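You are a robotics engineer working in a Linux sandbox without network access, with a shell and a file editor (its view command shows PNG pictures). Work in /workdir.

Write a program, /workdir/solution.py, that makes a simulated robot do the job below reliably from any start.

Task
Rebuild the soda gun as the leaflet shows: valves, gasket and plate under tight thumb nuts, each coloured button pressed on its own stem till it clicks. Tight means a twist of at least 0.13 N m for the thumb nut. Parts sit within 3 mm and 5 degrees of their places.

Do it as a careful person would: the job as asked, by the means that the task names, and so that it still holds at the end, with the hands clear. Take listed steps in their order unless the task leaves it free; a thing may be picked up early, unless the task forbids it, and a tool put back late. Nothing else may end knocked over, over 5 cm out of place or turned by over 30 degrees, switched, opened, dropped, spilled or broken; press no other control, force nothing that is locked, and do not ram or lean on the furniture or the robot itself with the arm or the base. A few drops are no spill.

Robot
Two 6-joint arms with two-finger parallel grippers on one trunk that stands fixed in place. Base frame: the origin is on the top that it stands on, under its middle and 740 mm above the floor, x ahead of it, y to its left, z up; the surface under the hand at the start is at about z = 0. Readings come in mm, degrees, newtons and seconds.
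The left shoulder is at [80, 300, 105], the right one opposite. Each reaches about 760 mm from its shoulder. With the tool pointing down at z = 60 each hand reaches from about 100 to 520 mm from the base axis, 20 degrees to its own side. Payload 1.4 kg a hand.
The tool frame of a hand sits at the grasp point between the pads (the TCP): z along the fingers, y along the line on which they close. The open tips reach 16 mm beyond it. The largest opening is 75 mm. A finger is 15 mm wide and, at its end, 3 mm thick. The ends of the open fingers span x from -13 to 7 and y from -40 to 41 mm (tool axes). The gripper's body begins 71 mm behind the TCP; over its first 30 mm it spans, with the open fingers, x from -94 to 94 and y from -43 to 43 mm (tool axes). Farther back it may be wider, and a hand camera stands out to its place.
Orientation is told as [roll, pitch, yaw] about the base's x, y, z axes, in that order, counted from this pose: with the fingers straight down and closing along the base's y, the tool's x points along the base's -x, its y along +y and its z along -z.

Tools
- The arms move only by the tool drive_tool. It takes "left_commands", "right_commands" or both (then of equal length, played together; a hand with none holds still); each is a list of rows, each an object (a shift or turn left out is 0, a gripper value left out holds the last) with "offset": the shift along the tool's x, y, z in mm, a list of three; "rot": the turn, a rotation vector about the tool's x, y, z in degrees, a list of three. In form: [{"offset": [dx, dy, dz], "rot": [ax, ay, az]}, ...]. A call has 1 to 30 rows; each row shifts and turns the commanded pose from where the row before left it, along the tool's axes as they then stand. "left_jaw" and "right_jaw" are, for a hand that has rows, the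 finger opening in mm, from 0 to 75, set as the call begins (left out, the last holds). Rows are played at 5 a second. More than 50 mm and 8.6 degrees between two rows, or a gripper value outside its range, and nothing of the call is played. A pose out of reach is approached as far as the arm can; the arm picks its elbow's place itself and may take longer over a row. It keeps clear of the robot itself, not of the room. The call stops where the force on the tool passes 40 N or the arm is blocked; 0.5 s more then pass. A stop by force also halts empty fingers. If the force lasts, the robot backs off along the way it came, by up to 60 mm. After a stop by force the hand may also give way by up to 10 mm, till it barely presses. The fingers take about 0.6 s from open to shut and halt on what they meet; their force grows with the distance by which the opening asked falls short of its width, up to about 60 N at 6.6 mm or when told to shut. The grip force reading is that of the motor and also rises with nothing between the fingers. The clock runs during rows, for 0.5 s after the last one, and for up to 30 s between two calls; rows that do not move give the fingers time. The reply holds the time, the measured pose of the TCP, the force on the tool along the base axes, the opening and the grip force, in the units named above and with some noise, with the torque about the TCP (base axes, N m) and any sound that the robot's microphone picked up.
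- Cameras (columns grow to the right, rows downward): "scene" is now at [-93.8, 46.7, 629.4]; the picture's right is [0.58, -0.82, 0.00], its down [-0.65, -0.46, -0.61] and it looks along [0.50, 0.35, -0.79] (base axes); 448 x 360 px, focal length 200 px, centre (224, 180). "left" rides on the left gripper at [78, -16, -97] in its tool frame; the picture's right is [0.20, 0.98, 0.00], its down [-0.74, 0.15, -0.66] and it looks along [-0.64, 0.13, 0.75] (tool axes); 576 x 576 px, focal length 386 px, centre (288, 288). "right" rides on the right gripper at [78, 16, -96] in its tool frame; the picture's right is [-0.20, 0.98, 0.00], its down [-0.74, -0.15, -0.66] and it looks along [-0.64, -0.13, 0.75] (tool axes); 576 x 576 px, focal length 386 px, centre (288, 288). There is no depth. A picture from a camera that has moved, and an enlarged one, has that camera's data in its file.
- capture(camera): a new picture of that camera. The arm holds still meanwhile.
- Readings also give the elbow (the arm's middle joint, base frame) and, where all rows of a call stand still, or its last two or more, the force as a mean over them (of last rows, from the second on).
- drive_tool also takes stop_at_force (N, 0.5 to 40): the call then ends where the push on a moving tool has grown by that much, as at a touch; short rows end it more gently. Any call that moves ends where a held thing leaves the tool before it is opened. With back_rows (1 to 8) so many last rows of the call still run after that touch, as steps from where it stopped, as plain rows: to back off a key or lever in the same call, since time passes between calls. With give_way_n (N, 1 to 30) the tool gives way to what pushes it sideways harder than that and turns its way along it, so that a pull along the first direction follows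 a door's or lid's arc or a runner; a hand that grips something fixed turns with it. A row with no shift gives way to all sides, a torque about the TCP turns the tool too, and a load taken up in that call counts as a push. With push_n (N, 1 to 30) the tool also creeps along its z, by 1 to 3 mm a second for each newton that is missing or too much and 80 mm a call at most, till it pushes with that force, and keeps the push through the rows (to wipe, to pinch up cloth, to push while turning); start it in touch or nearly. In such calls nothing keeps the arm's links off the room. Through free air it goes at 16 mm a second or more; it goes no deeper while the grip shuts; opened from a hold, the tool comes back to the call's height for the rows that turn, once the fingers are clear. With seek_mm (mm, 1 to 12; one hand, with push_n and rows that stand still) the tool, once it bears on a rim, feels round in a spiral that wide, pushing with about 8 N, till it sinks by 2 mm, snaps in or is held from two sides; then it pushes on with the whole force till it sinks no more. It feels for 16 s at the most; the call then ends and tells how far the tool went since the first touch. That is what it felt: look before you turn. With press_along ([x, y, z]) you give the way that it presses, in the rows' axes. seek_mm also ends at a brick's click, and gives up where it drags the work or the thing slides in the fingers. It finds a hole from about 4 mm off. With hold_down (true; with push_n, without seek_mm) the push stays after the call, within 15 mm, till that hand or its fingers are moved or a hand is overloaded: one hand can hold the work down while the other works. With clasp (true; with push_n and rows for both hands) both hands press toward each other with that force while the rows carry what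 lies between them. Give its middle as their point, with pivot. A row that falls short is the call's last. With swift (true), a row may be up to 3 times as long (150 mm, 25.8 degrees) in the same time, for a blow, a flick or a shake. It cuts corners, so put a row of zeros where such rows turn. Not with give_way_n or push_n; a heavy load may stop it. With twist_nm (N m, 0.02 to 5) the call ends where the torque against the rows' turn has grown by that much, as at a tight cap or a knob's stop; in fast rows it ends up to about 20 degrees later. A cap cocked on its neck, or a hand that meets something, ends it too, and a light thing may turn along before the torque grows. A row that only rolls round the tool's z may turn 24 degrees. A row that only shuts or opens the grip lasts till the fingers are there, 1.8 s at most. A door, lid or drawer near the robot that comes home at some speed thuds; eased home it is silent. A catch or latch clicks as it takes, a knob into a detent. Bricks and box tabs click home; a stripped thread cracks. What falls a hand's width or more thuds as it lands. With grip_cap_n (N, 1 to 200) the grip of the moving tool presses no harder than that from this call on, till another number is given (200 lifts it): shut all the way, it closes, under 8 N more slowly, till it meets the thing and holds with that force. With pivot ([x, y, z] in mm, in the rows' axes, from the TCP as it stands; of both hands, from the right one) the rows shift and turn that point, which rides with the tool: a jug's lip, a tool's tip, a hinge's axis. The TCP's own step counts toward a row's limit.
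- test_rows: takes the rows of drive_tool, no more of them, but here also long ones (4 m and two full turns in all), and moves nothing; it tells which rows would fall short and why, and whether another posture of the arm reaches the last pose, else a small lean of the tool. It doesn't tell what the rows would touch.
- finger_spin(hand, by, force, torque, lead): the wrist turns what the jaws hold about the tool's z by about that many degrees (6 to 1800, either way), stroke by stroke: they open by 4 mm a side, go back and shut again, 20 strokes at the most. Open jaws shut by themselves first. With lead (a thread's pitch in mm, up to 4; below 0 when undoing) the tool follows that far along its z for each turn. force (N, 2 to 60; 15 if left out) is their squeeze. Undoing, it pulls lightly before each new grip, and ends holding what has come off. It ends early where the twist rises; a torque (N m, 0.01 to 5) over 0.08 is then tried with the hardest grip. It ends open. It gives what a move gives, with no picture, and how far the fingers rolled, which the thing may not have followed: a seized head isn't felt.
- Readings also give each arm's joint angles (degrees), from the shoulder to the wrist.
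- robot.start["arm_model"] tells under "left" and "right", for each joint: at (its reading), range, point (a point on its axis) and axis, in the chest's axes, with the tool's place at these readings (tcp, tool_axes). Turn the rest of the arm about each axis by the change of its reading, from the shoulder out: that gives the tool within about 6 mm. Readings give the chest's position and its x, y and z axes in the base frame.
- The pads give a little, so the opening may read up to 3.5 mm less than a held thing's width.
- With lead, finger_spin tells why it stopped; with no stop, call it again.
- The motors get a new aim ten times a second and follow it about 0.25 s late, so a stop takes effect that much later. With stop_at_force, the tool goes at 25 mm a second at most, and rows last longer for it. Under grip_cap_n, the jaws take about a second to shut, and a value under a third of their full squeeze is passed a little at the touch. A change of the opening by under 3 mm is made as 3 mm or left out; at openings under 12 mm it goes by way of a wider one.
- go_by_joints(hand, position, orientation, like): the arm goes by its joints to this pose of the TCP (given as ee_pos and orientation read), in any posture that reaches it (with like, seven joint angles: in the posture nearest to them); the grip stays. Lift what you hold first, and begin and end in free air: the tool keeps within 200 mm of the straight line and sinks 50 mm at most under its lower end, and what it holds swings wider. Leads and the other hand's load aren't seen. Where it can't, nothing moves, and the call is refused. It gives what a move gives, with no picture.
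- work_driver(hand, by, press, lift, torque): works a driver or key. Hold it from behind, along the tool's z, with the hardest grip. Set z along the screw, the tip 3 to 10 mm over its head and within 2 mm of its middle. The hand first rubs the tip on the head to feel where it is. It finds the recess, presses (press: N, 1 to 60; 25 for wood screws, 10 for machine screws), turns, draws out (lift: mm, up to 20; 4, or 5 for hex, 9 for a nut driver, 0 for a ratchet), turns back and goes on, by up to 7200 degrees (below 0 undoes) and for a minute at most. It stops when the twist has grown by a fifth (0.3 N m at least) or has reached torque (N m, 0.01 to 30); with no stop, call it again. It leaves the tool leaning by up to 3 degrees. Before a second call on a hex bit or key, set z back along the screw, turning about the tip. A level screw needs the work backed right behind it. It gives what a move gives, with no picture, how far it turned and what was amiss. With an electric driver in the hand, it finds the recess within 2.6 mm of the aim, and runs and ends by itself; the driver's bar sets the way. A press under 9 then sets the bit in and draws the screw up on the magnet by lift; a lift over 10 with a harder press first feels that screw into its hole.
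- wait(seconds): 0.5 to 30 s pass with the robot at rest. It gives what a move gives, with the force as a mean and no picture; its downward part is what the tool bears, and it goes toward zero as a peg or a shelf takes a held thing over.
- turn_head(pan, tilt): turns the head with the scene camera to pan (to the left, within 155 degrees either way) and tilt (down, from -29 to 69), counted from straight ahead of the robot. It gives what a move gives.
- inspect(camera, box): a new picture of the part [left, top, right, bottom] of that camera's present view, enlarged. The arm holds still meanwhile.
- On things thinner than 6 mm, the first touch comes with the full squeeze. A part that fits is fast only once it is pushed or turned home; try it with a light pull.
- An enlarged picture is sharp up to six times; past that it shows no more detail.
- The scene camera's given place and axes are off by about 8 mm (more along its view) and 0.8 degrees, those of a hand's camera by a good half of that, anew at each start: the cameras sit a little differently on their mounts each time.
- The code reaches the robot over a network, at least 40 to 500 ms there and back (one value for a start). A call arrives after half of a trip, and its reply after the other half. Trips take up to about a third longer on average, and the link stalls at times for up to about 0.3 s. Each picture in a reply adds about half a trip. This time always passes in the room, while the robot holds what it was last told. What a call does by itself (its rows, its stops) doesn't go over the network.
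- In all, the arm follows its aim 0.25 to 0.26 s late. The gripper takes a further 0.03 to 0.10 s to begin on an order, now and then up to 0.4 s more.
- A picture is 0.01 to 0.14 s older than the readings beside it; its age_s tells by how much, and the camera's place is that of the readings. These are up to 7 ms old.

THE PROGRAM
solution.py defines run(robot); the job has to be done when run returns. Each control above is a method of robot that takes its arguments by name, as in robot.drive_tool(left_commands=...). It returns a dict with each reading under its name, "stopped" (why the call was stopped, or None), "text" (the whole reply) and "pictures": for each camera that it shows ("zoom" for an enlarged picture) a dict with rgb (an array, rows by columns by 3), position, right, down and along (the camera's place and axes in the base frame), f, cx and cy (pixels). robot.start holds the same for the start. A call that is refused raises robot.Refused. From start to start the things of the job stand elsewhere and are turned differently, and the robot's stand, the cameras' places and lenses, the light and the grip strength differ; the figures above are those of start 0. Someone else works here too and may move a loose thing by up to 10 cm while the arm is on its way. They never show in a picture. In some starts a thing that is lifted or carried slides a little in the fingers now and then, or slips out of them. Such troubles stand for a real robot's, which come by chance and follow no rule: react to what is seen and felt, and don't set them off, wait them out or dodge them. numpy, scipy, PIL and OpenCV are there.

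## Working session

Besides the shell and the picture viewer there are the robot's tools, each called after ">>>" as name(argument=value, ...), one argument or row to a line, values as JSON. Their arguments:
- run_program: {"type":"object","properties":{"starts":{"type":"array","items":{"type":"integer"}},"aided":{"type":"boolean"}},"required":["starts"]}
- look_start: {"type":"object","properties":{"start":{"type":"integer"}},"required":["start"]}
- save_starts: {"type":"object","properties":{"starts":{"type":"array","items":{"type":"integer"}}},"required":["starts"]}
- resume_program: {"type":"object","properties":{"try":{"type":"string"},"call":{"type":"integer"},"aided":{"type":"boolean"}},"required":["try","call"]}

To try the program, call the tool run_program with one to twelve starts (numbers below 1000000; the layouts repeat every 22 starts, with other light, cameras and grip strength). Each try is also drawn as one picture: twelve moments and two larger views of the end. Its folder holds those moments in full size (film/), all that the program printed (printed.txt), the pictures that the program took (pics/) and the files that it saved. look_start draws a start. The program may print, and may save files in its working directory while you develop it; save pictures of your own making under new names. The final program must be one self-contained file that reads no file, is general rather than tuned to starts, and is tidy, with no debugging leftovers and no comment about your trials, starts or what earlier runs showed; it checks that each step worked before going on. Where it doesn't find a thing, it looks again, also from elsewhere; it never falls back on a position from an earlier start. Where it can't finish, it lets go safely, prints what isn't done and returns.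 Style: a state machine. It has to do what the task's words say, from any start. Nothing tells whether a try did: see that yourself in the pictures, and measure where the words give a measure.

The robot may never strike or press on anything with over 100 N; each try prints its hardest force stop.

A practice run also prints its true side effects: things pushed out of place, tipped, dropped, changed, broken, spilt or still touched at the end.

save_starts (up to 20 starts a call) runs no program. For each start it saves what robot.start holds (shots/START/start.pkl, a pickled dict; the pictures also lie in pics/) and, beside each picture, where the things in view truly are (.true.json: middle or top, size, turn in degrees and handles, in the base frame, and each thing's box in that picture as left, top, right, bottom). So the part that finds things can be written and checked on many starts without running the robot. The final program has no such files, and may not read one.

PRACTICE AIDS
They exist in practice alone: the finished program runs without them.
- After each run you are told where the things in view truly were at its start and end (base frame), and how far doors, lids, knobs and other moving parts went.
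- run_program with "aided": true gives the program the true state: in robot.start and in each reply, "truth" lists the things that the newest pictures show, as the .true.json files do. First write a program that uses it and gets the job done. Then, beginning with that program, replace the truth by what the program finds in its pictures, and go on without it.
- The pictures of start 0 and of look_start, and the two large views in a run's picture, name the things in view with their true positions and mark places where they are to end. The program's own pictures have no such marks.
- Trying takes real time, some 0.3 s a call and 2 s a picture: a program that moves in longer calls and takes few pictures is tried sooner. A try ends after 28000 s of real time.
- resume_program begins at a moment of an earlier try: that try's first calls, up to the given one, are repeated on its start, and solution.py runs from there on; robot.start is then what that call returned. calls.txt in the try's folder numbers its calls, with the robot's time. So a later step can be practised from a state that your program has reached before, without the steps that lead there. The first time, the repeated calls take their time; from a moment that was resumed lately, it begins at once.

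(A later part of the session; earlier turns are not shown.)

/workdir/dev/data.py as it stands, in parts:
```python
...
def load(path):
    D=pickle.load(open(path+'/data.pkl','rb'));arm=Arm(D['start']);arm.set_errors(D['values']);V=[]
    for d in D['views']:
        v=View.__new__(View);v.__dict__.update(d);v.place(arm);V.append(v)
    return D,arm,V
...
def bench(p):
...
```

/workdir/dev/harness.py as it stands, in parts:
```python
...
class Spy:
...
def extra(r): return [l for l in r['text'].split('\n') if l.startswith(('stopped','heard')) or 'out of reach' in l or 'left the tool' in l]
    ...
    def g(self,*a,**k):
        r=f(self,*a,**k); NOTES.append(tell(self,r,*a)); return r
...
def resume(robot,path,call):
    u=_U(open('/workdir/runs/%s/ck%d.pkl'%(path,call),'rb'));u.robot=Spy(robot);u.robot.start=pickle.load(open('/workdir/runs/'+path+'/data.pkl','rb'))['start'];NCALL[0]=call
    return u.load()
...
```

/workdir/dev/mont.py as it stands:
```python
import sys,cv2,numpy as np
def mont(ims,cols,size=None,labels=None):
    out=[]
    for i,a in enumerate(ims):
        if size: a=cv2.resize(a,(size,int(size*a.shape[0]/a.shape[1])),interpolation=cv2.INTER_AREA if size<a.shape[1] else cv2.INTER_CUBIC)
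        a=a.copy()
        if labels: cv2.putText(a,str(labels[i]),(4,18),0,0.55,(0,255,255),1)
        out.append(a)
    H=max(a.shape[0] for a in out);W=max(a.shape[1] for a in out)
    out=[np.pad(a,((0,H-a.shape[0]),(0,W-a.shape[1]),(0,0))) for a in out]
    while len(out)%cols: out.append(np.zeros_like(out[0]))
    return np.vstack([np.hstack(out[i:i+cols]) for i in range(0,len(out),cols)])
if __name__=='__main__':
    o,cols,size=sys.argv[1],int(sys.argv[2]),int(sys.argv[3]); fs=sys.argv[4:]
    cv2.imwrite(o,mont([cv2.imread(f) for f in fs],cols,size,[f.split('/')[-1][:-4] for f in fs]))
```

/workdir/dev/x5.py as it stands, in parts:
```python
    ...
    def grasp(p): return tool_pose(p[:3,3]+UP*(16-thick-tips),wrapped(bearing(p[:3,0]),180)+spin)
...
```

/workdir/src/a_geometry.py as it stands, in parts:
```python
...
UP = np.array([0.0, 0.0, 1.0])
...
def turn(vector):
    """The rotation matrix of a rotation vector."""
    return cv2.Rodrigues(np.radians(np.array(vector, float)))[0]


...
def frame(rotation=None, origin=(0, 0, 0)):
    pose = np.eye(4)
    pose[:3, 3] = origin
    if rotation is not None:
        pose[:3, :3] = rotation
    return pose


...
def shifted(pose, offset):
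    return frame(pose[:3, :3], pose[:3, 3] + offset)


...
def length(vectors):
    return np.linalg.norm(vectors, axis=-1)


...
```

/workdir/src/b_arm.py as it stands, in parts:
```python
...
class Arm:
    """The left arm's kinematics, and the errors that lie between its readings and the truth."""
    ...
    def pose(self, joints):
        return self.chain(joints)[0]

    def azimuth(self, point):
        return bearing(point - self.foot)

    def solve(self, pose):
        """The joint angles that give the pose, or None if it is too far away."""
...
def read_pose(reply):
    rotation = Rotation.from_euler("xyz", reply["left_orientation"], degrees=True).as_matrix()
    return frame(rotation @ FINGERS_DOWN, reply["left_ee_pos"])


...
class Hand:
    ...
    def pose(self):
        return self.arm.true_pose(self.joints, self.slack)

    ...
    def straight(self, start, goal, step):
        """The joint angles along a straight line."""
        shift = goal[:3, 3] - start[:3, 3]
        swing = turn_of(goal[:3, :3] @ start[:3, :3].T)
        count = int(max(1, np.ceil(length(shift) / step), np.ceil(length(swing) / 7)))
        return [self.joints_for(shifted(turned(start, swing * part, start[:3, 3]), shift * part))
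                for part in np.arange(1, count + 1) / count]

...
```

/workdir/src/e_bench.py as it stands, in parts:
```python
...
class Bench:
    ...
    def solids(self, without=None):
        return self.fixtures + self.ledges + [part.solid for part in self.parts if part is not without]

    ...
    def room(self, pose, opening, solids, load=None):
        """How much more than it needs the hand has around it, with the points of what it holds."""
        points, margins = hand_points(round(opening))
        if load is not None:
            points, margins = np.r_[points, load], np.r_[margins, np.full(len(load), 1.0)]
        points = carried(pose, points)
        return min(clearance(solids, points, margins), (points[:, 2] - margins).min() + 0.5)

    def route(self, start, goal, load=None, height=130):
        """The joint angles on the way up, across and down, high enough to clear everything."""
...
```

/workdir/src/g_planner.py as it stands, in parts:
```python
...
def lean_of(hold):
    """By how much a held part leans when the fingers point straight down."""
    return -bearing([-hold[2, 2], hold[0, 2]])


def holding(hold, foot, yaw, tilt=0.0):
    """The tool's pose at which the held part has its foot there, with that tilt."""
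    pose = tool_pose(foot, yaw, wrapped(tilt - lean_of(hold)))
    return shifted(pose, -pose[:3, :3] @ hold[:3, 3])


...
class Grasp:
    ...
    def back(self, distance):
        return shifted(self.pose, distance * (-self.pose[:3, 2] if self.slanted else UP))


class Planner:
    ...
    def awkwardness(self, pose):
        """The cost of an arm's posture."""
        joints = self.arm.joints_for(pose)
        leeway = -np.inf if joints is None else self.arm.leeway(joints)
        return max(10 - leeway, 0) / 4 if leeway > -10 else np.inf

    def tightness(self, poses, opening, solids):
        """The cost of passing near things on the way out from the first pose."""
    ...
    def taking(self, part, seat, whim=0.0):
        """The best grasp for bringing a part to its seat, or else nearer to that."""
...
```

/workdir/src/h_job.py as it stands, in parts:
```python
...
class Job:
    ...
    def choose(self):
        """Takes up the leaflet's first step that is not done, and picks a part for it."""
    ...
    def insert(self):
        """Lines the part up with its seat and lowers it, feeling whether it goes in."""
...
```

View /workdir/runs/023_start0/film.png

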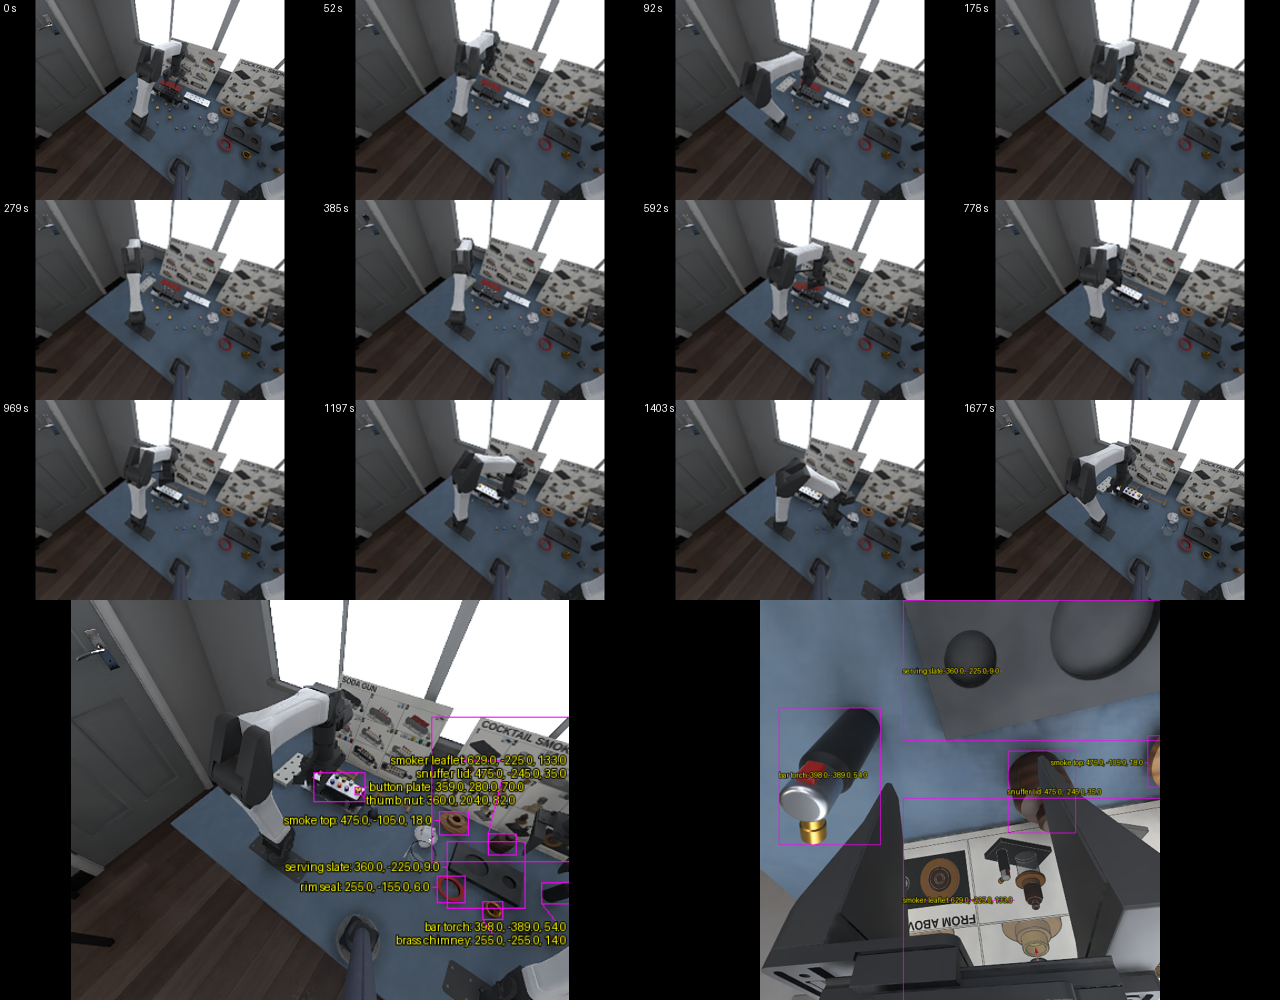

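```bash
cd /workdir; cat > dev/l.py <<'E'
import pickle,sys
import numpy as np
D=pickle.load(open('/workdir/runs/'+sys.argv[1]+'/data.pkl','rb'));K=set(eval(sys.argv[2]))
for n,name,k,r in D['log']:
    if n in K:
        x=[l for l in r['text'].split('\n') if not l.startswith(('left_','right_','time','chest','head','left joints allow','stops so far'))]
        print(n,name,k,r.get('time'),r.get('left_ee_pos'),'J',r.get('left_joint angles'),'F',r.get('left_ft_force'),r.get('left_wrist_torque'),r.get('left_opening'),' | '.join(x)[:int(sys.argv[3]) if len(sys.argv)>3 else 300])
E
python3 dev/l.py 023_start1 'list(range(300,323))+[23915]' 500;  python3 dev/l.py 023_start0 'list(range(377,403))' 200; python3 - <<'E'
import pickle
D=pickle.load(open('/workdir/runs/023_start1/data.pkl','rb'));print(D['start']['arm_model']['left']['range'],D['values'].round(2))
E
```

```text
300 inspect {'camera': 'left', 'box': [202, 135, 365, 298]} None None J None F None None None 3.53 times; it has an f, cx and cy of its own
301 test_rows {'left_commands': 21} None None J None F None None None every row is in reach
302 drive_tool {'left_commands': 18, 'left_jaw': 19} 419.7 [486.2, 541.6, 89.4] J [-29.3, 55.2, 0.0, 30.6, 80.8, 91.6, 3.0] F [2.1, 1.1, 1.6] [0.1, -0.1, -0.05] 18.7 
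303 capture {'camera': 'left'} None None J None F None None None taken
304 inspect {'camera': 'left', 'box': [218, 85, 379, 246]} None None J None F None None None 3.58 times; it has an f, cx and cy of its own
305 drive_tool {'left_commands': 5} 421.8 [473.8, 537.5, 54.3] J [-29.5, 54.2, 0.0, 40.8, 76.2, 91.9, 2.9] F [-3.9, -2.0, -1.8] [-0.01, -0.02, 0.03] 18.7 
306 drive_tool {'left_commands': 2} 423.0 [482.4, 543.0, 53.3] J [-29.5, 54.4, 0.0, 40.5, 73.9, 91.8, 2.8] F [-8.1, -4.0, -2.5] [0.01, -0.04, -0.03] 18.7 
307 drive_tool {'left_commands': 2} 424.1 [484.1, 542.8, 57.3] J [-29.4, 54.3, 0.0, 39.8, 74.2, 91.8, 2.8] F [2.7, 0.9, 1.2] [-0.01, 0.02, 0.05] 18.7 
308 drive_tool {'left_commands': 3} 425.3 [483.7, 542.4, 59.3] J [-29.4, 54.2, 0.0, 39.4, 74.6, 91.8, 2.9] F [-1.8, -1.2, -1.2] [0.01, -0.02, -0.01] 18.7 
309 drive_tool {'left_commands': 3, 'left_jaw': 15} 426.5 [484.0, 542.4, 57.9] J [-29.4, 54.3, 0.0, 39.6, 74.5, 91.8, 2.9] F [1.0, 1.9, 0.1] [0.0, 0.01, -0.02] 14.7 
310 test_rows {'left_commands': 13} None None J None F None None None every row is in reach
311 drive_tool {'left_commands': 10, 'left_jaw': 19} 429.5 [499.2, 546.4, 92.2] J [-29.5, 56.8, 0.0, 27.1, 80.2, 93.7, 17.4] F [2.4, 0.6, -0.5] [0.21, -0.46, -0.02] 18.7 
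312 capture {'camera': 'left'} None None J None F None None None taken
313 inspect {'camera': 'left', 'box': [236, 61, 404, 229]} None None J None F None None None 3.43 times; it has an f, cx and cy of its own
314 drive_tool {'left_commands': 5} 431.6 [451.5, 526.5, 54.5] J [-30.3, 51.5, 0.0, 45.8, 78.6, 93.8, 16.9] F [5.5, 2.9, 2.5] [-0.01, 0.0, 0.02] 18.7 
315 drive_tool {'left_commands': 2} 432.8 [479.3, 542.4, 56.2] J [-30.3, 52.4, 0.0, 43.5, 72.9, 93.7, 16.9] F [9.1, 4.8, 1.0] [-0.01, 0.09, -0.01] 18.7 
316 drive_tool {'left_commands': 2} 433.8 [478.9, 541.3, 54.1] J [-30.0, 52.5, 0.0, 43.9, 72.7, 94.1, 16.9] F [-2.2, -0.5, -1.2] [0.01, -0.04, -0.02] 18.7 
317 drive_tool {'left_commands': 3} 435.0 [479.1, 541.2, 53.8] J [-30.0, 52.5, 0.0, 43.8, 72.7, 94.1, 16.9] F [-2.7, -0.5, -1.0] [0.01, 0.0, -0.03] 18.7 
318 drive_tool {'left_commands': 3, 'left_jaw': 15} 436.2 [479.7, 541.9, 53.4] J [-30.1, 52.6, 0.0, 43.8, 72.6, 94.1, 16.9] F [1.1, 0.2, 1.1] [0.0, 0.0, 0.0] 14.7 
319 drive_tool {'left_commands': 6} 438.0 [489.0, 542.9, 87.3] J [-29.7, 55.6, 0.0, 30.4, 80.6, 94.1, 17.1] F [-5.1, -2.0, -2.8] [0.1, -0.24, -0.02] 14.7 
320 test_rows {'left_commands': 17} None None J None F None None None left hand would fall short: row 2 (row 2: joint 4 at its end (1 is at the shoulder); short by 14.0 mm and 1.0 degrees; another posture of the arm reaches the last pose)
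321 test_rows {'left_commands': 30} None None J None F None None None left hand would fall short: row 2, 3, 4, 5, 6, 7, 8, 9, 10, 11, 12, 13, 14, 15, 16, 17, 18, 19, 20, 21, 22, 23, 24, 25 (row 2: joint 4 at its end (1 is at the shoulder); short by 14.0 mm and 1.0 degrees; another posture of the arm reaches the last pose)
322 test_rows {'left_commands': 25} None None J None F None None None left hand would fall short: row 2, 18 (row 2: joint 4 at its end (1 is at the shoulder); short by 14.0 mm and 1.0 degrees; another posture of the arm reaches the last pose)
23915 drive_tool {'left_commands': 19, 'left_jaw': 40} 5152.4 [489.5, 543.1, 121.7] J [-29.6, 52.0, 0.0, 29.4, 81.2, 94.2, 17.3] F [-2.4, -2.1, -4.0] [0.31, -0.49, 0.0] 39.7 left hand out of reach, approached as far as the arm can: row 2 (row 2: joint 4 at its end (1 is at the shoulder); short by 14.0 mm and 1.0 degrees)
377 test_rows {'left_commands': 30} None None J None F None None None every row is in reach
378 drive_tool {'left_commands': 30, 'left_jaw': 69} 620.7 [406.2, 139.9, 135.3] J [18.4, 27.6, 0.0, 67.8, 83.1, 88.9, 64.3] F [1.9, -1.7, 0.8] [0.02, -0.01, 0.01] 69.5 
379 drive_tool {'left_commands': 14, 'left_jaw': 69} 624.2 [459.5, 101.5, 75.2] J [20.8, 36.3, 0.0, 68.2, 76.0, 88.9, 113.5] F [0.6, 0.7, 0.0] [-0.03, 0.0, 0.02] 69.5 
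380 capture {'camera': 'left'} None None J None F None None None taken
381 inspect {'camera': 'left', 'box': [131, 20, 458, 347]} None None J None F None None None 1.76 times; it has an f, cx and cy of its own
382 drive_tool {'left_commands': 5} 627.1 [458.0, 100.1, 38.0] J [21.0, 37.8, 0.0, 74.2, 69.4, 88.8, 113.4] F [-0.4, -0.2, 0.0] [0.04, 0.01, 0.01] 69.5 
383 drive_tool {'left_commands': 2} 628.4 [457.4, 100.1, 36.5] J [21.0, 37.8, 0.0, 74.5, 69.2, 88.6, 113.4] F [1.0, -0.8, -0.4] [0.02, 0.04, -0.02] 69.5 
384 drive_tool {'left_commands': 2} 629.5 [455.9, 100.0, 34.9] J [21.0, 37.4, 0.0, 75.6, 68.3, 88.5, 113.4] F [7.0, -2.5, -0.2] [0.06, 0.03, -0.05] 69.5 
385 drive_tool {'left_commands': 3} 631.0 [455.3, 100.8, 33.3] J [20.9, 37.4, 0.0, 75.9, 68.2, 88.5, 113.4] F [0.6, -0.1, -0.7] [0.01, 0.02, 0.0] 69.5 
386 drive_tool {'left_commands': 3, 'left_jaw': 65} 632.6 [456.6, 100.2, 35.2] J [20.9, 37.5, 0.0, 75.4, 68.4, 88.3, 113.4] F [0.1, 0.0, 0.7] [-0.02, 0.03, 0.04] 64.6 
387 drive_tool {'left_commands': 6} 634.6 [456.3, 100.4, 69.8] J [20.9, 37.0, 0.0, 68.3, 76.5, 88.4, 113.3] F [-0.3, -0.2, -0.8] [-0.03, -0.04, 0.01] 64.6 
388 test_rows {'left_commands': 11} None None J None F None None None every row is in reach
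389 drive_tool {'left_commands': 9, 'left_jaw': 69} 637.7 [458.9, 100.7, 73.9] J [20.9, 36.5, 0.0, 68.1, 76.2, 88.8, 113.4] F [-2.1, 1.0, -0.5] [-0.03, 0.01, -0.01] 68.8 
390 capture {'camera': 'left'} None None J None F None None None taken
391 inspect {'camera': 'left', 'box': [127, 24, 453, 350]} None None J None F None None None 1.77 times; it has an f, cx and cy of its own
392 drive_tool {'left_commands': 5} 640.7 [458.5, 101.3, 37.8] J [20.8, 37.4, 0.0, 74.9, 68.7, 88.6, 113.4] F [-2.0, 0.7, -0.2] [0.0, -0.04, 0.02] 68.8 
393 drive_tool {'left_commands': 2} 641.9 [458.3, 100.9, 37.9] J [20.9, 37.4, 0.0, 74.9, 68.7, 88.6, 113.5] F [-0.8, 0.3, 0.5] [0.01, 0.0, -0.03] 68.8 
394 drive_tool {'left_commands': 2} 643.1 [457.2, 102.2, 37.1] J [20.7, 37.5, 0.0, 74.8, 69.1, 88.6, 113.4] F [2.3, 0.0, -0.4] [0.01, 0.01, 0.04] 68.8 
395 drive_tool {'left_commands': 2} 644.3 [456.8, 100.7, 36.7] J [20.9, 37.6, 0.0, 74.8, 69.1, 88.6, 113.5] F [-1.1, 0.2, -0.8] [-0.01, 0.01, 0.01] 68.8 
396 drive_tool {'left_commands': 2} 645.5 [456.3, 100.5, 36.8] J [21.0, 37.6, 0.0, 74.8, 69.3, 88.6, 113.6] F [-1.3, 0.4, -1.3] [-0.02, -0.03, 0.01] 68.8 
397 drive_tool {'left_commands': 2} 646.7 [457.1, 100.0, 37.3] J [21.0, 37.5, 0.0, 74.8, 68.9, 88.6, 113.2] F [0.7, 0.5, 0.4] [0.01, 0.03, 0.0] 68.8 
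398 drive_tool {'left_commands': 4} 648.3 [458.9, 98.9, 32.1] J [21.0, 37.5, 0.0, 76.0, 67.0, 88.6, 113.3] F [1.1, -0.5, 0.5] [0.06, 0.03, -0.01] 68.8 
399 drive_tool {'left_commands': 2} 649.4 [457.1, 99.5, 28.8] J [21.1, 37.7, 0.0, 76.5, 66.9, 88.7, 113.4] F [0.0, 0.0, 0.4] [0.0, 0.01, 0.0] 68.8 
400 drive_tool {'left_commands': 2} 650.7 [457.1, 99.8, 27.0] J [21.0, 38.0, 0.0, 76.4, 66.9, 88.6, 113.4] F [-0.6, 0.4, 0.0] [0.0, -0.03, -0.01] 68.8 
401 drive_tool {'left_commands': 9, 'left_jaw': 0, 'grip_cap_n': 45} 653.7 [456.5, 99.7, 25.4] J [21.0, 38.2, 0.0, 76.5, 66.9, 88.5, 113.4] F [-0.6, 0.9, 0.1] [-0.04, -0.02, -0.01] 56.4 
402 drive_tool {'left_commands': 7} 655.9 [453.5, 101.0, 64.2] J [21.0, 37.6, 0.0, 68.4, 76.8, 88.5, 113.5] F [-0.7, 0.9, -3.3] [-0.04, -0.03, 0.01] 56.4 
[[-148.0, 173.0], [-88.0, 118.0], [0.0, 0.0], [2.0, 175.0], [-88.0, 88.0], [2.0, 178.0], [-118.0, 118.0]] [ 6.96  0.95 -2.92  0.49 -0.21  0.17 -0.    0.39 -0.77  3.71 -1.45 -2.62
 -0.    0.14  0.13  0.35  0.5   0.    0.16  0.01 -0.01  0.01  0.01  0.05
  0.05 -0.9  -7.28]
```

```bash
cd /workdir; python3 - <<'E'
import pickle,glob,numpy as np
np.set_printoptions(precision=1,suppress=True,linewidth=200)
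for f in sorted(glob.glob('runs/01[23]_*/data.pkl')+glob.glob('runs/023_*/data.pkl')+glob.glob('runs/009_*/data.pkl')):
    D=pickle.load(open(f,'rb'))
    R=[r for n,name,k,r in D['log'] if 'left_joint angles' in r]
    J=np.array([r['left_joint angles'] for r in R]);T=np.array([np.hypot(*r['left_wrist_torque'][:2]) for r in R])
    o=np.argsort(-J[:,4])[:6]
    print(f[5:-9],'off',D['values'][6:12],'J5',J[o,4],'T',np.round(T[o]*100).astype(int),'J7',J[o,6].astype(int),'start %.1f'%D['start']['left_joint angles'][4])
E
```

```text
009_start0 off [ 0.   0.  -0.7 -0.5  0.8  0.5] J5 [84.3 84.  82.6 82.3 82.2 80.7] T [2 7 4 0 2 4] J7 [-40  39  83 -83   0   0] start 79.3
009_start1 off [ 0.   0.5 -1.7  4.5 -1.5 -2.6] J5 [85.2 84.9 82.7 82.3 82.1 81.3] T [4 1 3 2 6 2] J7 [-40  39 -82  83   0   0] start 78.9
009_start17 off [-0.   0.8 -2.1  5.7 -1.9  5. ] J5 [85.3 85.1 82.8 82.5 82.4 80.4] T [2 3 5 4 2 7] J7 [-39  37 -82  83   0   0] start 78.3
009_start2 off [-0.   0.3 -1.  -2.8  1.   1.2] J5 [83.5 83.1 82.4 82.2 81.9 80.7] T [6 4 1 3 4 2] J7 [-39  38 -83  83   0   0] start 80.0
009_start4 off [-0.   0.  -0.8  0.3  1.7 -1.8] J5 [85.2 85.  82.2 82.1 82.  81.3] T [2 6 1 3 3 1] J7 [-41  39   0  83 -82   0] start 79.2
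009_start5 off [-0.   0.4 -0.2 -0.7  1.5 -1.6] J5 [83.8 83.6 82.2 81.8 81.8 80.5] T [3 2 3 2 4 4] J7 [-40  38  83   0 -82   0] start 75.1
009_start6 off [ 0.  -0.1 -0.6  0.1 -0.2 -2.5] J5 [84.2 83.9 82.6 81.9 81.8 80.5] T [4 2 2 2 4 3] J7 [-40  39 -82  83   0   0] start 74.8
009_start8 off [-0.  -0.2 -0.8  1.8  0.6 -2.2] J5 [85.  84.6 82.5 82.3 82.2 80.9] T [4 2 3 3 3 3] J7 [-40  39 -83  83   0   0] start 79.2
012_start10 off [ 0.   0.7 -0.8 -2.1 -2.3  1.2] J5 [83.8 83.5 83.4 83.4 83.3 82.8] T [4 2 1 6 4 7] J7 [-40  73  38 -73   0 -73] start 79.9
012_start11 off [ 0.   0.  -0.7  3.1 -3.1 -0.9] J5 [85.1 84.6 83.5 83.1 82.9 82.8] T [ 5  1  1  1 10  2] J7 [ 39 -40  73 -73   0 -73] start 78.8
012_start12 off [-0.   0.5 -0.7  1.5 -1.5 -2.5] J5 [84.8 84.3 83.6 83.5 83.1 82.8] T [5 3 4 2 2 4] J7 [-40  39  73 -73 -73   0] start 78.9
012_start13 off [ 0.   0.4 -0.4 -1.6 -2.2 -1.6] J5 [84.8 84.7 83.5 83.3 83.3 82.8] T [4 1 4 7 6 5] J7 [-40  39   0  73 -74 -73] start 78.5
012_start14 off [-0.  -0.2 -1.1 -2.8  4.9  1. ] J5 [84.5 83.6 83.6 83.5 83.4 83.1] T [4 4 3 5 4 8] J7 [-40  74  38 -73   0 -73] start 84.0
012_start15 off [-0.  -0.  -0.1 -1.1  1.2  3. ] J5 [83.7 83.6 83.5 83.4 82.9 82.7] T [6 2 5 4 6 5] J7 [-40  73  38 -73 -73 -83] start 74.3
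012_start16 off [-0.   0.6 -0.7 -0.1 -0.2 -1.6] J5 [84.9 84.4 83.5 83.4 83.2 82.7] T [ 4 11  2  5  8  2] J7 [-41  39 -73   0  73 -73] start 75.1
012_start2 off [-0.   0.3 -0.8 -3.3  0.9  1.1] J5 [84.7 84.  83.6 83.5 83.4 83. ] T [3 3 5 5 1 0] J7 [-40  39  73 -72   0  82] start 80.0
012_start3 off [-0.   0.7 -0.9  3.2  2.3  0.9] J5 [84.2 83.8 83.2 83.1 83.  82.9] T [3 4 3 1 4 2] J7 [-40  39  73 -73   0 -73] start 78.6
012_start6 off [-0.   0.1 -0.3 -0.6 -0.2 -2.5] J5 [85.5 84.8 83.5 83.4 83.4 83. ] T [5 6 2 6 7 2] J7 [-41  39   0  73 -73 -73] start 74.8
012_start7 off [-0.   0.7 -0.9  4.4 -0.3  0.3] J5 [84.8 84.8 83.3 83.3 83.1 82.6] T [1 5 2 3 6 7] J7 [-41  39  73 -73   0 -73] start 77.5
012_start9 off [ 0.   0.9 -0.8  2.7  0.4  0.4] J5 [84.8 84.6 83.5 83.4 83.3 83.3] T [1 3 2 4 5 1] J7 [-40  39 -73   0  73 -73] start 78.9
013_start17 off [-0.   0.7 -1.7  5.  -1.9  4.9] J5 [84.9 84.6 83.5 83.4 83.  82.8] T [4 3 0 2 1 4] J7 [ 37 -39 -72  73 -73   0] start 78.3
013_start18 off [ 0.   0.6 -0.3 -0.1 -2.  -4.2] J5 [84.5 84.  83.4 83.3 83.3 83. ] T [2 4 1 4 2 5] J7 [-40  38 -73  73 -73   0] start 77.4
013_start19 off [ 0.   0.7 -0.4  0.6 -2.   0.6] J5 [84.6 84.3 83.4 83.4 83.1 82.7] T [2 5 3 6 4 4] J7 [-39  37  73 -73   0 -73] start 75.2
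023_start0 off [ 0.  -0.  -0.8 -0.8  0.8  0.4] J5 [85.7 85.2 84.5 84.2 83.8 83.7] T [3 1 4 2 1 1] J7 [-115 -115   30  -41   49   39] start 79.3
023_start1 off [-0.   0.4 -0.8  3.7 -1.5 -2.6] J5 [84.8 84.8 83.5 83.4 83.2 83.1] T [ 4  3  2  2 13  6] J7 [-40  39 -73  73 -38   0] start 78.9
```

```bash
cd /workdir; cat > dev/lib.py <<'E'
import glob,pickle,sys,os,warnings,time,json
os.chdir('/workdir')
for _f in sorted(glob.glob('/workdir/src/[a-y]_*.py'))+['/workdir/dev/harness.py']: exec(compile(open(_f).read(),_f,'exec'))
np.set_printoptions(precision=2,suppress=True,linewidth=200)
from mont import mont
class Fake:
    start=None
    class Refused(Exception): pass
    def test_rows(s,**k): return {'text':'every row is in reach'}
def ck(path,call): return resume(Fake(),path,call)[0]
E
ls runs/023_start1/*.pkl | tr '\n' ' ' | cut -c1-600; cat > /tmp/a.py <<'E'
import sys; sys.path.insert(0,'/workdir/dev')
from lib import *
D=pickle.load(open('runs/023_start1/data.pkl','rb'));L={n:r for n,_,_,r in D['log']}
for c in (274,300,307,309,316,319):
    j=ck('023_start1',c);h=j.hand
    print(c,'cmd',h.command,'joints',h.joints,(h.arm.pose(h.command)-h.arm.pose(h.joints))[:3,3])
    if c in(300,309):
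        j.choose();j.part.attempts+=1;g=j.planner.taking(j.part,j.seat,1.5*j.setbacks);P=j.bench.route(h.pose,g.back(45));print(np.array(P)[-8:]);print('got',h.arm.solve(read_pose(L[c+2])), h.arm.pose(P[-1])[:3,3],L[c+2]['left_ee_pos'],L[c+2]['left_orientation'])
        print(np.array(h.straight(g.back(45),g.back(10),9)))
E
OMP_NUM_THREADS=1 python3 /tmp/a.py
```

```text
runs/023_start1/ck102.pkl runs/023_start1/ck11044.pkl runs/023_start1/ck116.pkl runs/023_start1/ck13189.pkl runs/023_start1/ck132.pkl runs/023_start1/ck146.pkl runs/023_start1/ck15334.pkl runs/023_start1/ck156.pkl runs/023_start1/ck158.pkl runs/023_start1/ck174.pkl runs/023_start1/ck17479.pkl runs/023_start1/ck190.pkl runs/023_start1/ck19624.pkl runs/023_start1/ck206.pkl runs/023_start1/ck21769.pkl runs/023_start1/ck220.pkl runs/023_start1/ck236.pkl runs/023_start1/ck245.pkl runs/023_start1/ck2464.pkl runs/023_start1/ck256.pkl runs/023_start1/ck258.pkl runs/023_start1/ck274.pkl runs/023_start1
274 cmd [ 1.47  8.73 96.18 71.42 90.98  2.02] joints [ 1.59  9.18 96.77 70.68 91.44  1.92] [-0.67 -0.82  4.75]
300 cmd [ 7.1   9.96 95.54 71.57 91.61  1.56] joints [ 7.4   9.73 96.12 71.1  91.34  2.21] [0.96 2.7  1.43]Traceback (most recent call last):
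  File "/tmp/a.py", line 8, in <module>
    j.choose();j.part.attempts+=1;g=j.planner.taking(j.part,j.seat,1.5*j.setbacks);P=j.bench.route(h.pose,g.back(45));print(np.array(P)[-8:]);print('got',h.arm.solve(read_pose(L[c+2])), h.arm.pose(P[-1])[:3,3],L[c+2]['left_ee_pos'],L[c+2]['left_orientation'])
                                    ~~~~~~~~~~~~~~~~^^^^^^^^^^^^^^^^^^^^^^^^^^^^^^
  File "/workdir/dev/harness.py", line 30, in g
    r=f(self,*a,**k); NOTES.append(tell(self,r,*a)); return r
                                   ~~~~^^^^^^^^^^^
TypeError: <lambda>() takes 4 positional arguments but 5 were given
```

```bash
cd /workdir; sed -i 's/1.5\*j.setbacks)/whim=1.5*j.setbacks)/' /tmp/a.py; OMP_NUM_THREADS=1 python3 /tmp/a.py
```

```text
274 cmd [ 1.47  8.73 96.18 71.42 90.98  2.02] joints [ 1.59  9.18 96.77 70.68 91.44  1.92] [-0.67 -0.82  4.75]
300 cmd [ 7.1   9.96 95.54 71.57 91.61  1.56] joints [ 7.4   9.73 96.12 71.1  91.34  2.21] [0.96 2.7  1.43]
[[-16.38  37.32  48.38  82.12  91.7    2.51]
 [-19.    40.39  43.54  82.88  91.74   2.55]
 [-21.63  43.45  38.69  83.65  91.78   2.59]
 [-24.25  46.51  33.86  84.41  91.82   2.63]
 [-26.88  49.58  29.01  85.18  91.86   2.67]
 [-29.37  52.65  24.17  85.93  91.9    2.74]
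 [-29.39  54.75  25.76  85.24  91.89   2.74]
 [-29.42  58.09  24.97  85.72  91.88   2.74]]
got [-29.27  55.38  30.27  80.91  91.61   2.95] [479.57 540.35  89.44] [486.2, 541.6, 89.4] [0.9, -13.5, 32.3]
[[-29.42  55.58  31.9   81.28  91.88   2.74]
 [-29.43  54.15  36.66  77.95  91.88   2.73]
 [-29.44  53.19  40.47  75.1   91.88   2.72]
 [-29.44  52.54  43.68  72.53  91.88   2.71]]
307 cmd [-29.33  54.55  39.73  72.01  91.9    2.56] joints [-29.45  54.52  39.34  74.5   91.78   2.8 ] [ 8.27  4.12 -1.57]
309 cmd [-29.33  54.71  39.03  72.56  91.9    2.56] joints [-29.41  54.43  39.37  74.56  91.79   2.83] [ 8.37  4.51 -0.41]
[[-29.38  52.79  33.35  79.22  91.8    2.85]
 [-29.36  49.01  35.88  77.45  91.81   2.84]
 [-29.34  45.78  37.4   76.15  91.82   2.84]
 [-29.36  47.33  34.43  78.82  92.47   7.61]
 [-29.44  48.88  31.46  81.47  93.14  12.4 ]
 [-29.58  50.43  28.47  84.13  93.8   17.22]
 [-29.59  52.66  29.85  83.53  93.82  17.22]
 [-29.6   55.82  29.47  83.76  93.85  17.23]]
got [-29.55  56.8   27.07  80.2   93.78  17.44] [479.95 536.4   88.77] [499.2, 546.4, 92.2] [-1.3, -16.3, 47.7]
[[-29.65  54.74  33.58  80.72  93.84  17.18]
 [-29.69  54.11  36.8   78.13  93.84  17.14]
 [-29.73  53.75  39.48  75.8   93.83  17.1 ]
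 [-29.78  53.59  41.77  73.67  93.83  17.05]]
316 cmd [-29.83  55.69  37.96  68.52  94.06  16.95] joints [-30.06  52.47  43.84  72.8   94.09  16.92] [32.61 16.29  1.76]
319 cmd [-29.47  58.28  24.89  79.06  93.88  17.11] joints [-29.65  55.85  29.86  80.89  94.11  17.16] [19.28  8.45  3.01]
```

```bash
cd /workdir; cat > /tmp/a.py <<'E'
import sys; sys.path.insert(0,'/workdir/dev')
from lib import *
out=[]
for f in sorted(glob.glob('runs/01[23]_*/data.pkl'))+['runs/017_start0/data.pkl']:
    D=pickle.load(open(f,'rb'));arm=Arm(D['start']);C=read_pose(D['start']);errs=[]
    if '017' in f: C=arm.pose(pickle.load(open('runs/009_start0/data.pkl','rb'))['ck']['command'])
    for n,name,k,r in D['log']:
        if name!='drive_tool': continue
        for row in k['left_commands']: C=C@frame(turn(row['rot']),row['offset'])
        M=read_pose(r)
        if r['stopped'] or 'out of reach' in r['text']: print(f,n,extra(r));C=M;continue
        q=arm.solve(C);m=arm.solve(M)
        if q is None: print('none');continue
        out.append([*q,*(m-q),length((C-M)[:3,3])]);errs.append(out[-1][-1])
    print(f[5:-9],'median %.1f max %.1f last %.1f'%(np.median(errs),max(errs),errs[-1]),end='; ')
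o=np.array(out);print()
for lo in range(10,130,5):
    s=o[(o[:,2]>=lo)&(o[:,2]<lo+5)]
    if len(s): print(lo,len(s),'J5 %.0f'%s[:,3].mean(),'mean',s[:,6:].mean(0),'sd',s[:,6:].std(0))
E
OMP_NUM_THREADS=1 python3 /tmp/a.py
```

```text
012_start10 median 1.7 max 4.0 last 0.2; 012_start11 median 2.1 max 4.2 last 1.9; 012_start12 median 1.9 max 4.5 last 1.1; 012_start13 median 1.6 max 3.2 last 0.5; 012_start14 median 2.3 max 6.1 last 1.6; 012_start15 median 1.7 max 3.3 last 1.7; 012_start16 median 1.6 max 3.7 last 1.1; 012_start2 median 1.9 max 3.6 last 1.8; 012_start3 median 1.8 max 3.2 last 1.3; 012_start6 median 1.8 max 3.8 last 0.8; 012_start7 median 2.0 max 4.4 last 2.0; 012_start9 median 1.7 max 2.8 last 1.0; 013_start17 median 1.6 max 3.9 last 1.1; 013_start18 median 1.5 max 3.6 last 1.2; 013_start19 median 1.6 max 3.6 last 1.1; 017_start0 median 2.3 max 11.2 last 4.9; 
30 2 J5 77 mean [ 0.23 -0.23  1.15 -0.71  0.09  0.26  4.84] sd [0.07 0.46 1.66 0.94 0.05 0.02 2.02]
35 10 J5 72 mean [ 0.11 -0.33  0.86 -0.43  0.    0.21  2.55] sd [0.05 0.37 0.72 0.49 0.05 0.1  1.54]
40 5 J5 71 mean [ 0.13 -0.26  0.72 -0.39  0.06  0.21  2.8 ] sd [0.05 0.64 0.85 0.45 0.06 0.05 1.45]
45 16 J5 79 mean [-0.07 -0.29  0.15 -0.04 -0.09  0.04  2.43] sd [0.14 0.47 0.84 0.52 0.11 0.17 0.92]
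50 11 J5 71 mean [ 0.05  0.13  0.11  0.06 -0.09  0.1   2.2 ] sd [0.09 0.17 0.33 0.26 0.15 0.05 1.12]
55 4 J5 62 mean [ 0.3   0.04  0.46 -0.31  0.02  0.26  3.76] sd [0.09 0.18 0.34 0.25 0.09 0.06 1.73]
60 79 J5 77 mean [ 0.03 -0.01  0.16 -0.07 -0.11  0.03  2.52] sd [0.19 0.4  0.59 0.37 0.18 0.23 1.13]
70 51 J5 82 mean [ 0.05  0.14  0.06 -0.09  0.    0.05  2.36] sd [0.21 0.33 0.48 0.35 0.11 0.29 1.26]
75 60 J5 81 mean [-0.07 -0.15  0.06 -0.01  0.01  0.    1.85] sd [0.2  0.35 0.41 0.33 0.2  0.24 0.77]
80 55 J5 77 mean [ 0.04  0.22 -0.07 -0.01 -0.12 -0.    1.91] sd [0.13 0.32 0.37 0.25 0.18 0.19 0.77]
85 47 J5 78 mean [-0.02  0.11 -0.1   0.04 -0.15  0.02  1.61] sd [0.18 0.34 0.35 0.3  0.13 0.23 0.8 ]
90 50 J5 77 mean [-0.05  0.16 -0.06  0.02 -0.13  0.02  2.66] sd [0.23 0.36 0.52 0.52 0.13 0.24 2.36]
95 28 J5 75 mean [-0.05  0.06 -0.12 -0.03 -0.15  0.07  1.79] sd [0.19 0.18 0.38 0.38 0.16 0.3  1.35]
100 25 J5 72 mean [ 0.08 -0.13  0.12  0.14  0.03  0.02  2.16] sd [0.19 0.2  0.4  0.28 0.16 0.13 1.39]
105 27 J5 71 mean [-0.1   0.31 -0.14  0.03 -0.11  0.04  2.13] sd [0.3  0.21 0.36 0.29 0.13 0.34 0.91]
110 47 J5 70 mean [ 0.21  0.1   0.03 -0.02  0.08  0.17  1.98] sd [0.22 0.26 0.3  0.27 0.16 0.29 0.87]
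115 36 J5 65 mean [ 0.14 -0.02  0.04  0.09  0.01 -0.04  2.16] sd [0.17 0.39 0.43 0.48 0.15 0.27 1.93]
120 32 J5 82 mean [ 0.19  0.14 -0.21 -0.14  0.06  0.07  1.71] sd [0.27 0.16 0.16 0.19 0.11 0.3  0.55]
```

```bash
cd /workdir; cat > /tmp/a.py <<'E'
import sys; sys.path.insert(0,'/workdir/dev')
from lib import *
import traceback
j=ck('023_start0',238);h=j.hand;P=j.planner
print(j.hold,lean_of(j.hold),h.joints,h.command,j.misses)
for spin in (-45,-15,0,15,45):
    az=h.arm.azimuth(j.seat.pose[:3,3]);p=holding(j.hold,j.seat.pose[:3,3],az+spin)
    print(spin,P.awkwardness(p),P.awkwardness(shifted(p,34*UP)),j.bench.room(p,15,j.bench.solids()),P.tightness([p,shifted(p,34*UP)],15,j.bench.solids()))
    try: j.bench.route(h.pose,shifted(p,34*UP))
    except Trouble: traceback.print_exc(limit=-3)
print(j.grasp.hold)
E
OMP_NUM_THREADS=1 python3 /tmp/a.py
```

```text
[[-0.84 -0.48 -0.27  6.86]
 [-0.5   0.87  0.   -0.  ]
 [ 0.23  0.13 -0.96 34.13]
 [ 0.    0.    0.    1.  ]] 15.513071977508691 [-29.93  55.15  33.12  77.84  89.5   -0.42] [-30.    54.28  33.53  77.51  89.65  -0.37] 0
-45 0.0 0.0 -1.362210580062747 inf
-15 0.0 0.0 -1.362210580062747 inf
0 0.0 0.0 -1.362210580062747 inf
15 0.0 0.0 -1.362210580062747 inf
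45 0.0 0.0 -1.362210580062747 inf
[[-0.83 -0.48 -0.27  8.51]
 [-0.5   0.87  0.   -0.  ]
 [ 0.24  0.14 -0.96 37.81]
 [ 0.    0.    0.    1.  ]]
```

```bash
cd /workdir; ls; wc -l src/*; cat dev/build.sh; cat dev/harness.py; cat dev/lib.py; cat dev/l.py
```

```text
dev
out
pics
runs
shots
solution.py
src
start0
  152 src/a_geometry.py
  288 src/b_arm.py
  243 src/c_view.py
  360 src/d_parts.py
  218 src/e_bench.py
  262 src/f_finder.py
  190 src/g_planner.py
  282 src/h_job.py
 1995 total
#!/bin/bash
cd /workdir; for f in src/[a-y]_*.py; do sed -e :a -e '/^\n*$/{$d;N;ba' -e '}' $f; echo; echo; done > solution.py
cat dev/harness.py "$@" >> solution.py; python3 -m py_compile solution.py && rm -rf __pycache__
# ---- dev harness
import pickle, time, os, json
np.set_printoptions(precision=1,suppress=True,linewidth=220)
LOG=[];VIEWS=[];NCALL=[0];TRUTH=[[]];NOTES=[]
class Spy:
    def __init__(s,robot): s.r=robot; s.start=robot.start; s.Refused=robot.Refused
    def __getattr__(s,name):
        f=getattr(s.r,name)
        def call(**k):
            try: r=f(**k)
            finally: NCALL[0]+=1
            if 'truth' in r: TRUTH[0]=r['truth']
            LOG.append((NCALL[0],name,{a:(len(b) if a.endswith('commands') else b) for a,b in k.items()},{a:b for a,b in r.items() if a not in('pictures','truth')}))
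            if name!='test_rows' and extra(r): NOTES.append('!%d %s'%(NCALL[0],' | '.join(extra(r))[:110]))
            return r
        return call
_look=Hand.look
def _spylook(self,*a,**k):
    v=_look(self,*a,**k); v.call=NCALL[0]; v.truth=TRUTH[0]; v.items=[]
    VIEWS.append({k:x for k,x in v.__dict__.items() if k not in('rgb',)}); return v
Hand.look=_spylook
_fit=Edges.fit
def _spyfit(self,shape,pose,*a,**k):
    p,s=_fit(self,shape,pose,*a,**k); self.view.items.append((getattr(shape,'name','bores'),p,s)); return p,s
Edges.fit=_spyfit
def extra(r): return [l for l in r['text'].split('\n') if l.startswith(('stopped','heard')) or 'out of reach' in l or 'left the tool' in l]
def wrap(cls,name,tell):
    f=getattr(cls,name)
    def g(self,*a,**k):
        r=f(self,*a,**k); NOTES.append(tell(self,r,*a)); return r
    setattr(cls,name,g)
def last(): 
    it=VIEWS[-1]['items']; return '%.2f'%max(i[2] for i in it) if it else '-'
def margin(p):
    if p.colour is None: return ''
    g=sorted(colour_gap(p.colour,n) for n in COLOURS); return ' col %.0f/%.0f'%(g[0],g[1]-g[0])
wrap(Scout,'confirm',lambda s,r,p,*a:'confirm@%d %s %s'%(NCALL[0],last(),'NONE at %s'%p.middle if r is None else '%s %s t%.0f%s'%(r.middle.round(),(r.middle-p.middle),r.tilt,margin(r))))
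wrap(Scout,'identify',lambda s,r,g:'ident@%d %s %.2f->%s %s'%(NCALL[0],g.middle.round(),g.score,last(),'-' if r is None else '%s t%.0f'%(r.kind,r.tilt)))
wrap(Scout,'gauge',lambda s,r,p,h:'gauge@%d %s %s'%(NCALL[0],last(),'NONE' if r is None else '%s lean %.1f->%.1f'%((r-h)[:3,3],lean_of(h),lean_of(r))))
wrap(Scout,'rim',lambda s,r,seat,h:'rim@%d %s %s'%(NCALL[0],last(),(r-seat.rim)[:3,3]))
wrap(Scout,'seated',lambda s,r,seat:'seated@%d %s %s'%(NCALL[0],last(),'NONE' if r is None else '%s t%.1f'%((r.pose-seat.pose)[:3,3],r.tilt)))
wrap(Planner,'taking',lambda s,g,p,seat:'grasp y%.0f p%d r%d a%d%s o%d'%(wrapped(bearing(g.pose[:3,1])-90-s.arm.azimuth(p.middle)),g.pitch,g.roll,g.aside,' sl'*g.slanted,g.opening))
_ease=Hand.ease
def _spyease(self):
    if JOB and JOB[0].hold is not None: NOTES.append('down %s od %.0f F%s'%((JOB[0].held.pose-JOB[0].seat.pose)[:3,3],self.overdrive,self.reply['left_ft_force']))
    _ease(self)
Hand.ease=_spyease
JOB=[]
class _P(pickle.Pickler):
    def persistent_id(s,o):
        if isinstance(o,Spy): return 'robot'
        if isinstance(o,(Shape,Pattern)) and any(o is x for x in globals().values()): return 'g:'+[k for k,x in globals().items() if x is o][0]
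        if isinstance(o,type) and globals().get(o.__name__) is o and o.__module__==Hand.__module__: return 'g:'+o.__name__
class _U(pickle.Unpickler):
    def persistent_load(s,k): return s.robot if k=='robot' else globals()[k[2:]]
def save(job,state):
    job.hand.reply={k:v for k,v in job.hand.reply.items() if k!='pictures'}
    with open('ck%d.pkl'%NCALL[0],'wb') as f: _P(f).dump((job,state))
def light(start):
    s=dict(start); s['pictures']={'left':start['pictures']['left']}; return s
def resume(robot,path,call):
    u=_U(open('/workdir/runs/%s/ck%d.pkl'%(path,call),'rb'));u.robot=Spy(robot);u.robot.start=pickle.load(open('/workdir/runs/'+path+'/data.pkl','rb'))['start'];NCALL[0]=call
    return u.load()
def drive(job,state):
    JOB[:]=[job];line=[];t0=time.time()
    def flush():
        if line: print('  '+' '.join(line),flush=True); line.clear()
    try:
        while state is not None:
            name=state.__name__
            if name in('choose','carry','search','recover'): save(job,name)
            if name in('choose','search','recover'): flush()
            line.append('%s:%d'%(name.upper(),NCALL[0]))
            try: state=state()
            except (Trouble,job.robot.Refused) as e:
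                line+=['[%s]'%n for n in NOTES];NOTES.clear();flush();state=job.setback(e)
            line+=['[%s]'%n for n in NOTES];NOTES.clear()
            if name=='survey': line.append('\n  '+'; '.join('%s %s %.2f%s'%(p.kind,p.middle.round(),p.score,margin(p)) for p in job.bench.parts)+' shifts %s'%[(m@job.bench.gun.pose-job.bench.gun.pose)[:3,3] for m in job.scout.sheet_shifts.values()]+' gun %s'%job.bench.gun.pose[:2,3])
    finally:
        line+=['[%s]'%n for n in NOTES];flush();print('calls',NCALL[0],'real %.0f cpu %.0f'%(time.time()-t0,time.process_time()))
        pickle.dump(dict(start=light(job.robot.start),values=job.hand.arm.values,log=LOG,views=VIEWS),open('data.pkl','wb'))
def run(robot):
    if 'arm_model' in robot.start: job=Job(Spy(robot)); return drive(job,job.survey)
    path,call=open('/workdir/dev/resume.txt').read().split()[:2]
    job,state=resume(robot,path,int(call)); drive(job,getattr(job,state))
import glob,pickle,sys,os,warnings,time,json
os.chdir('/workdir')
for _f in sorted(glob.glob('/workdir/src/[a-y]_*.py'))+['/workdir/dev/harness.py']: exec(compile(open(_f).read(),_f,'exec'))
np.set_printoptions(precision=2,suppress=True,linewidth=200)
from mont import mont
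class Fake:
    start=None
    class Refused(Exception): pass
    def test_rows(s,**k): return {'text':'every row is in reach'}
def ck(path,call): return resume(Fake(),path,call)[0]
import pickle,sys
import numpy as np
D=pickle.load(open('/workdir/runs/'+sys.argv[1]+'/data.pkl','rb'));K=set(eval(sys.argv[2]))
for n,name,k,r in D['log']:
    if n in K:
        x=[l for l in r['text'].split('\n') if not l.startswith(('left_','right_','time','chest','head','left joints allow','stops so far'))]
        print(n,name,k,r.get('time'),r.get('left_ee_pos'),'J',r.get('left_joint angles'),'F',r.get('left_ft_force'),r.get('left_wrist_torque'),r.get('left_opening'),' | '.join(x)[:int(sys.argv[3]) if len(sys.argv)>3 else 300])
```

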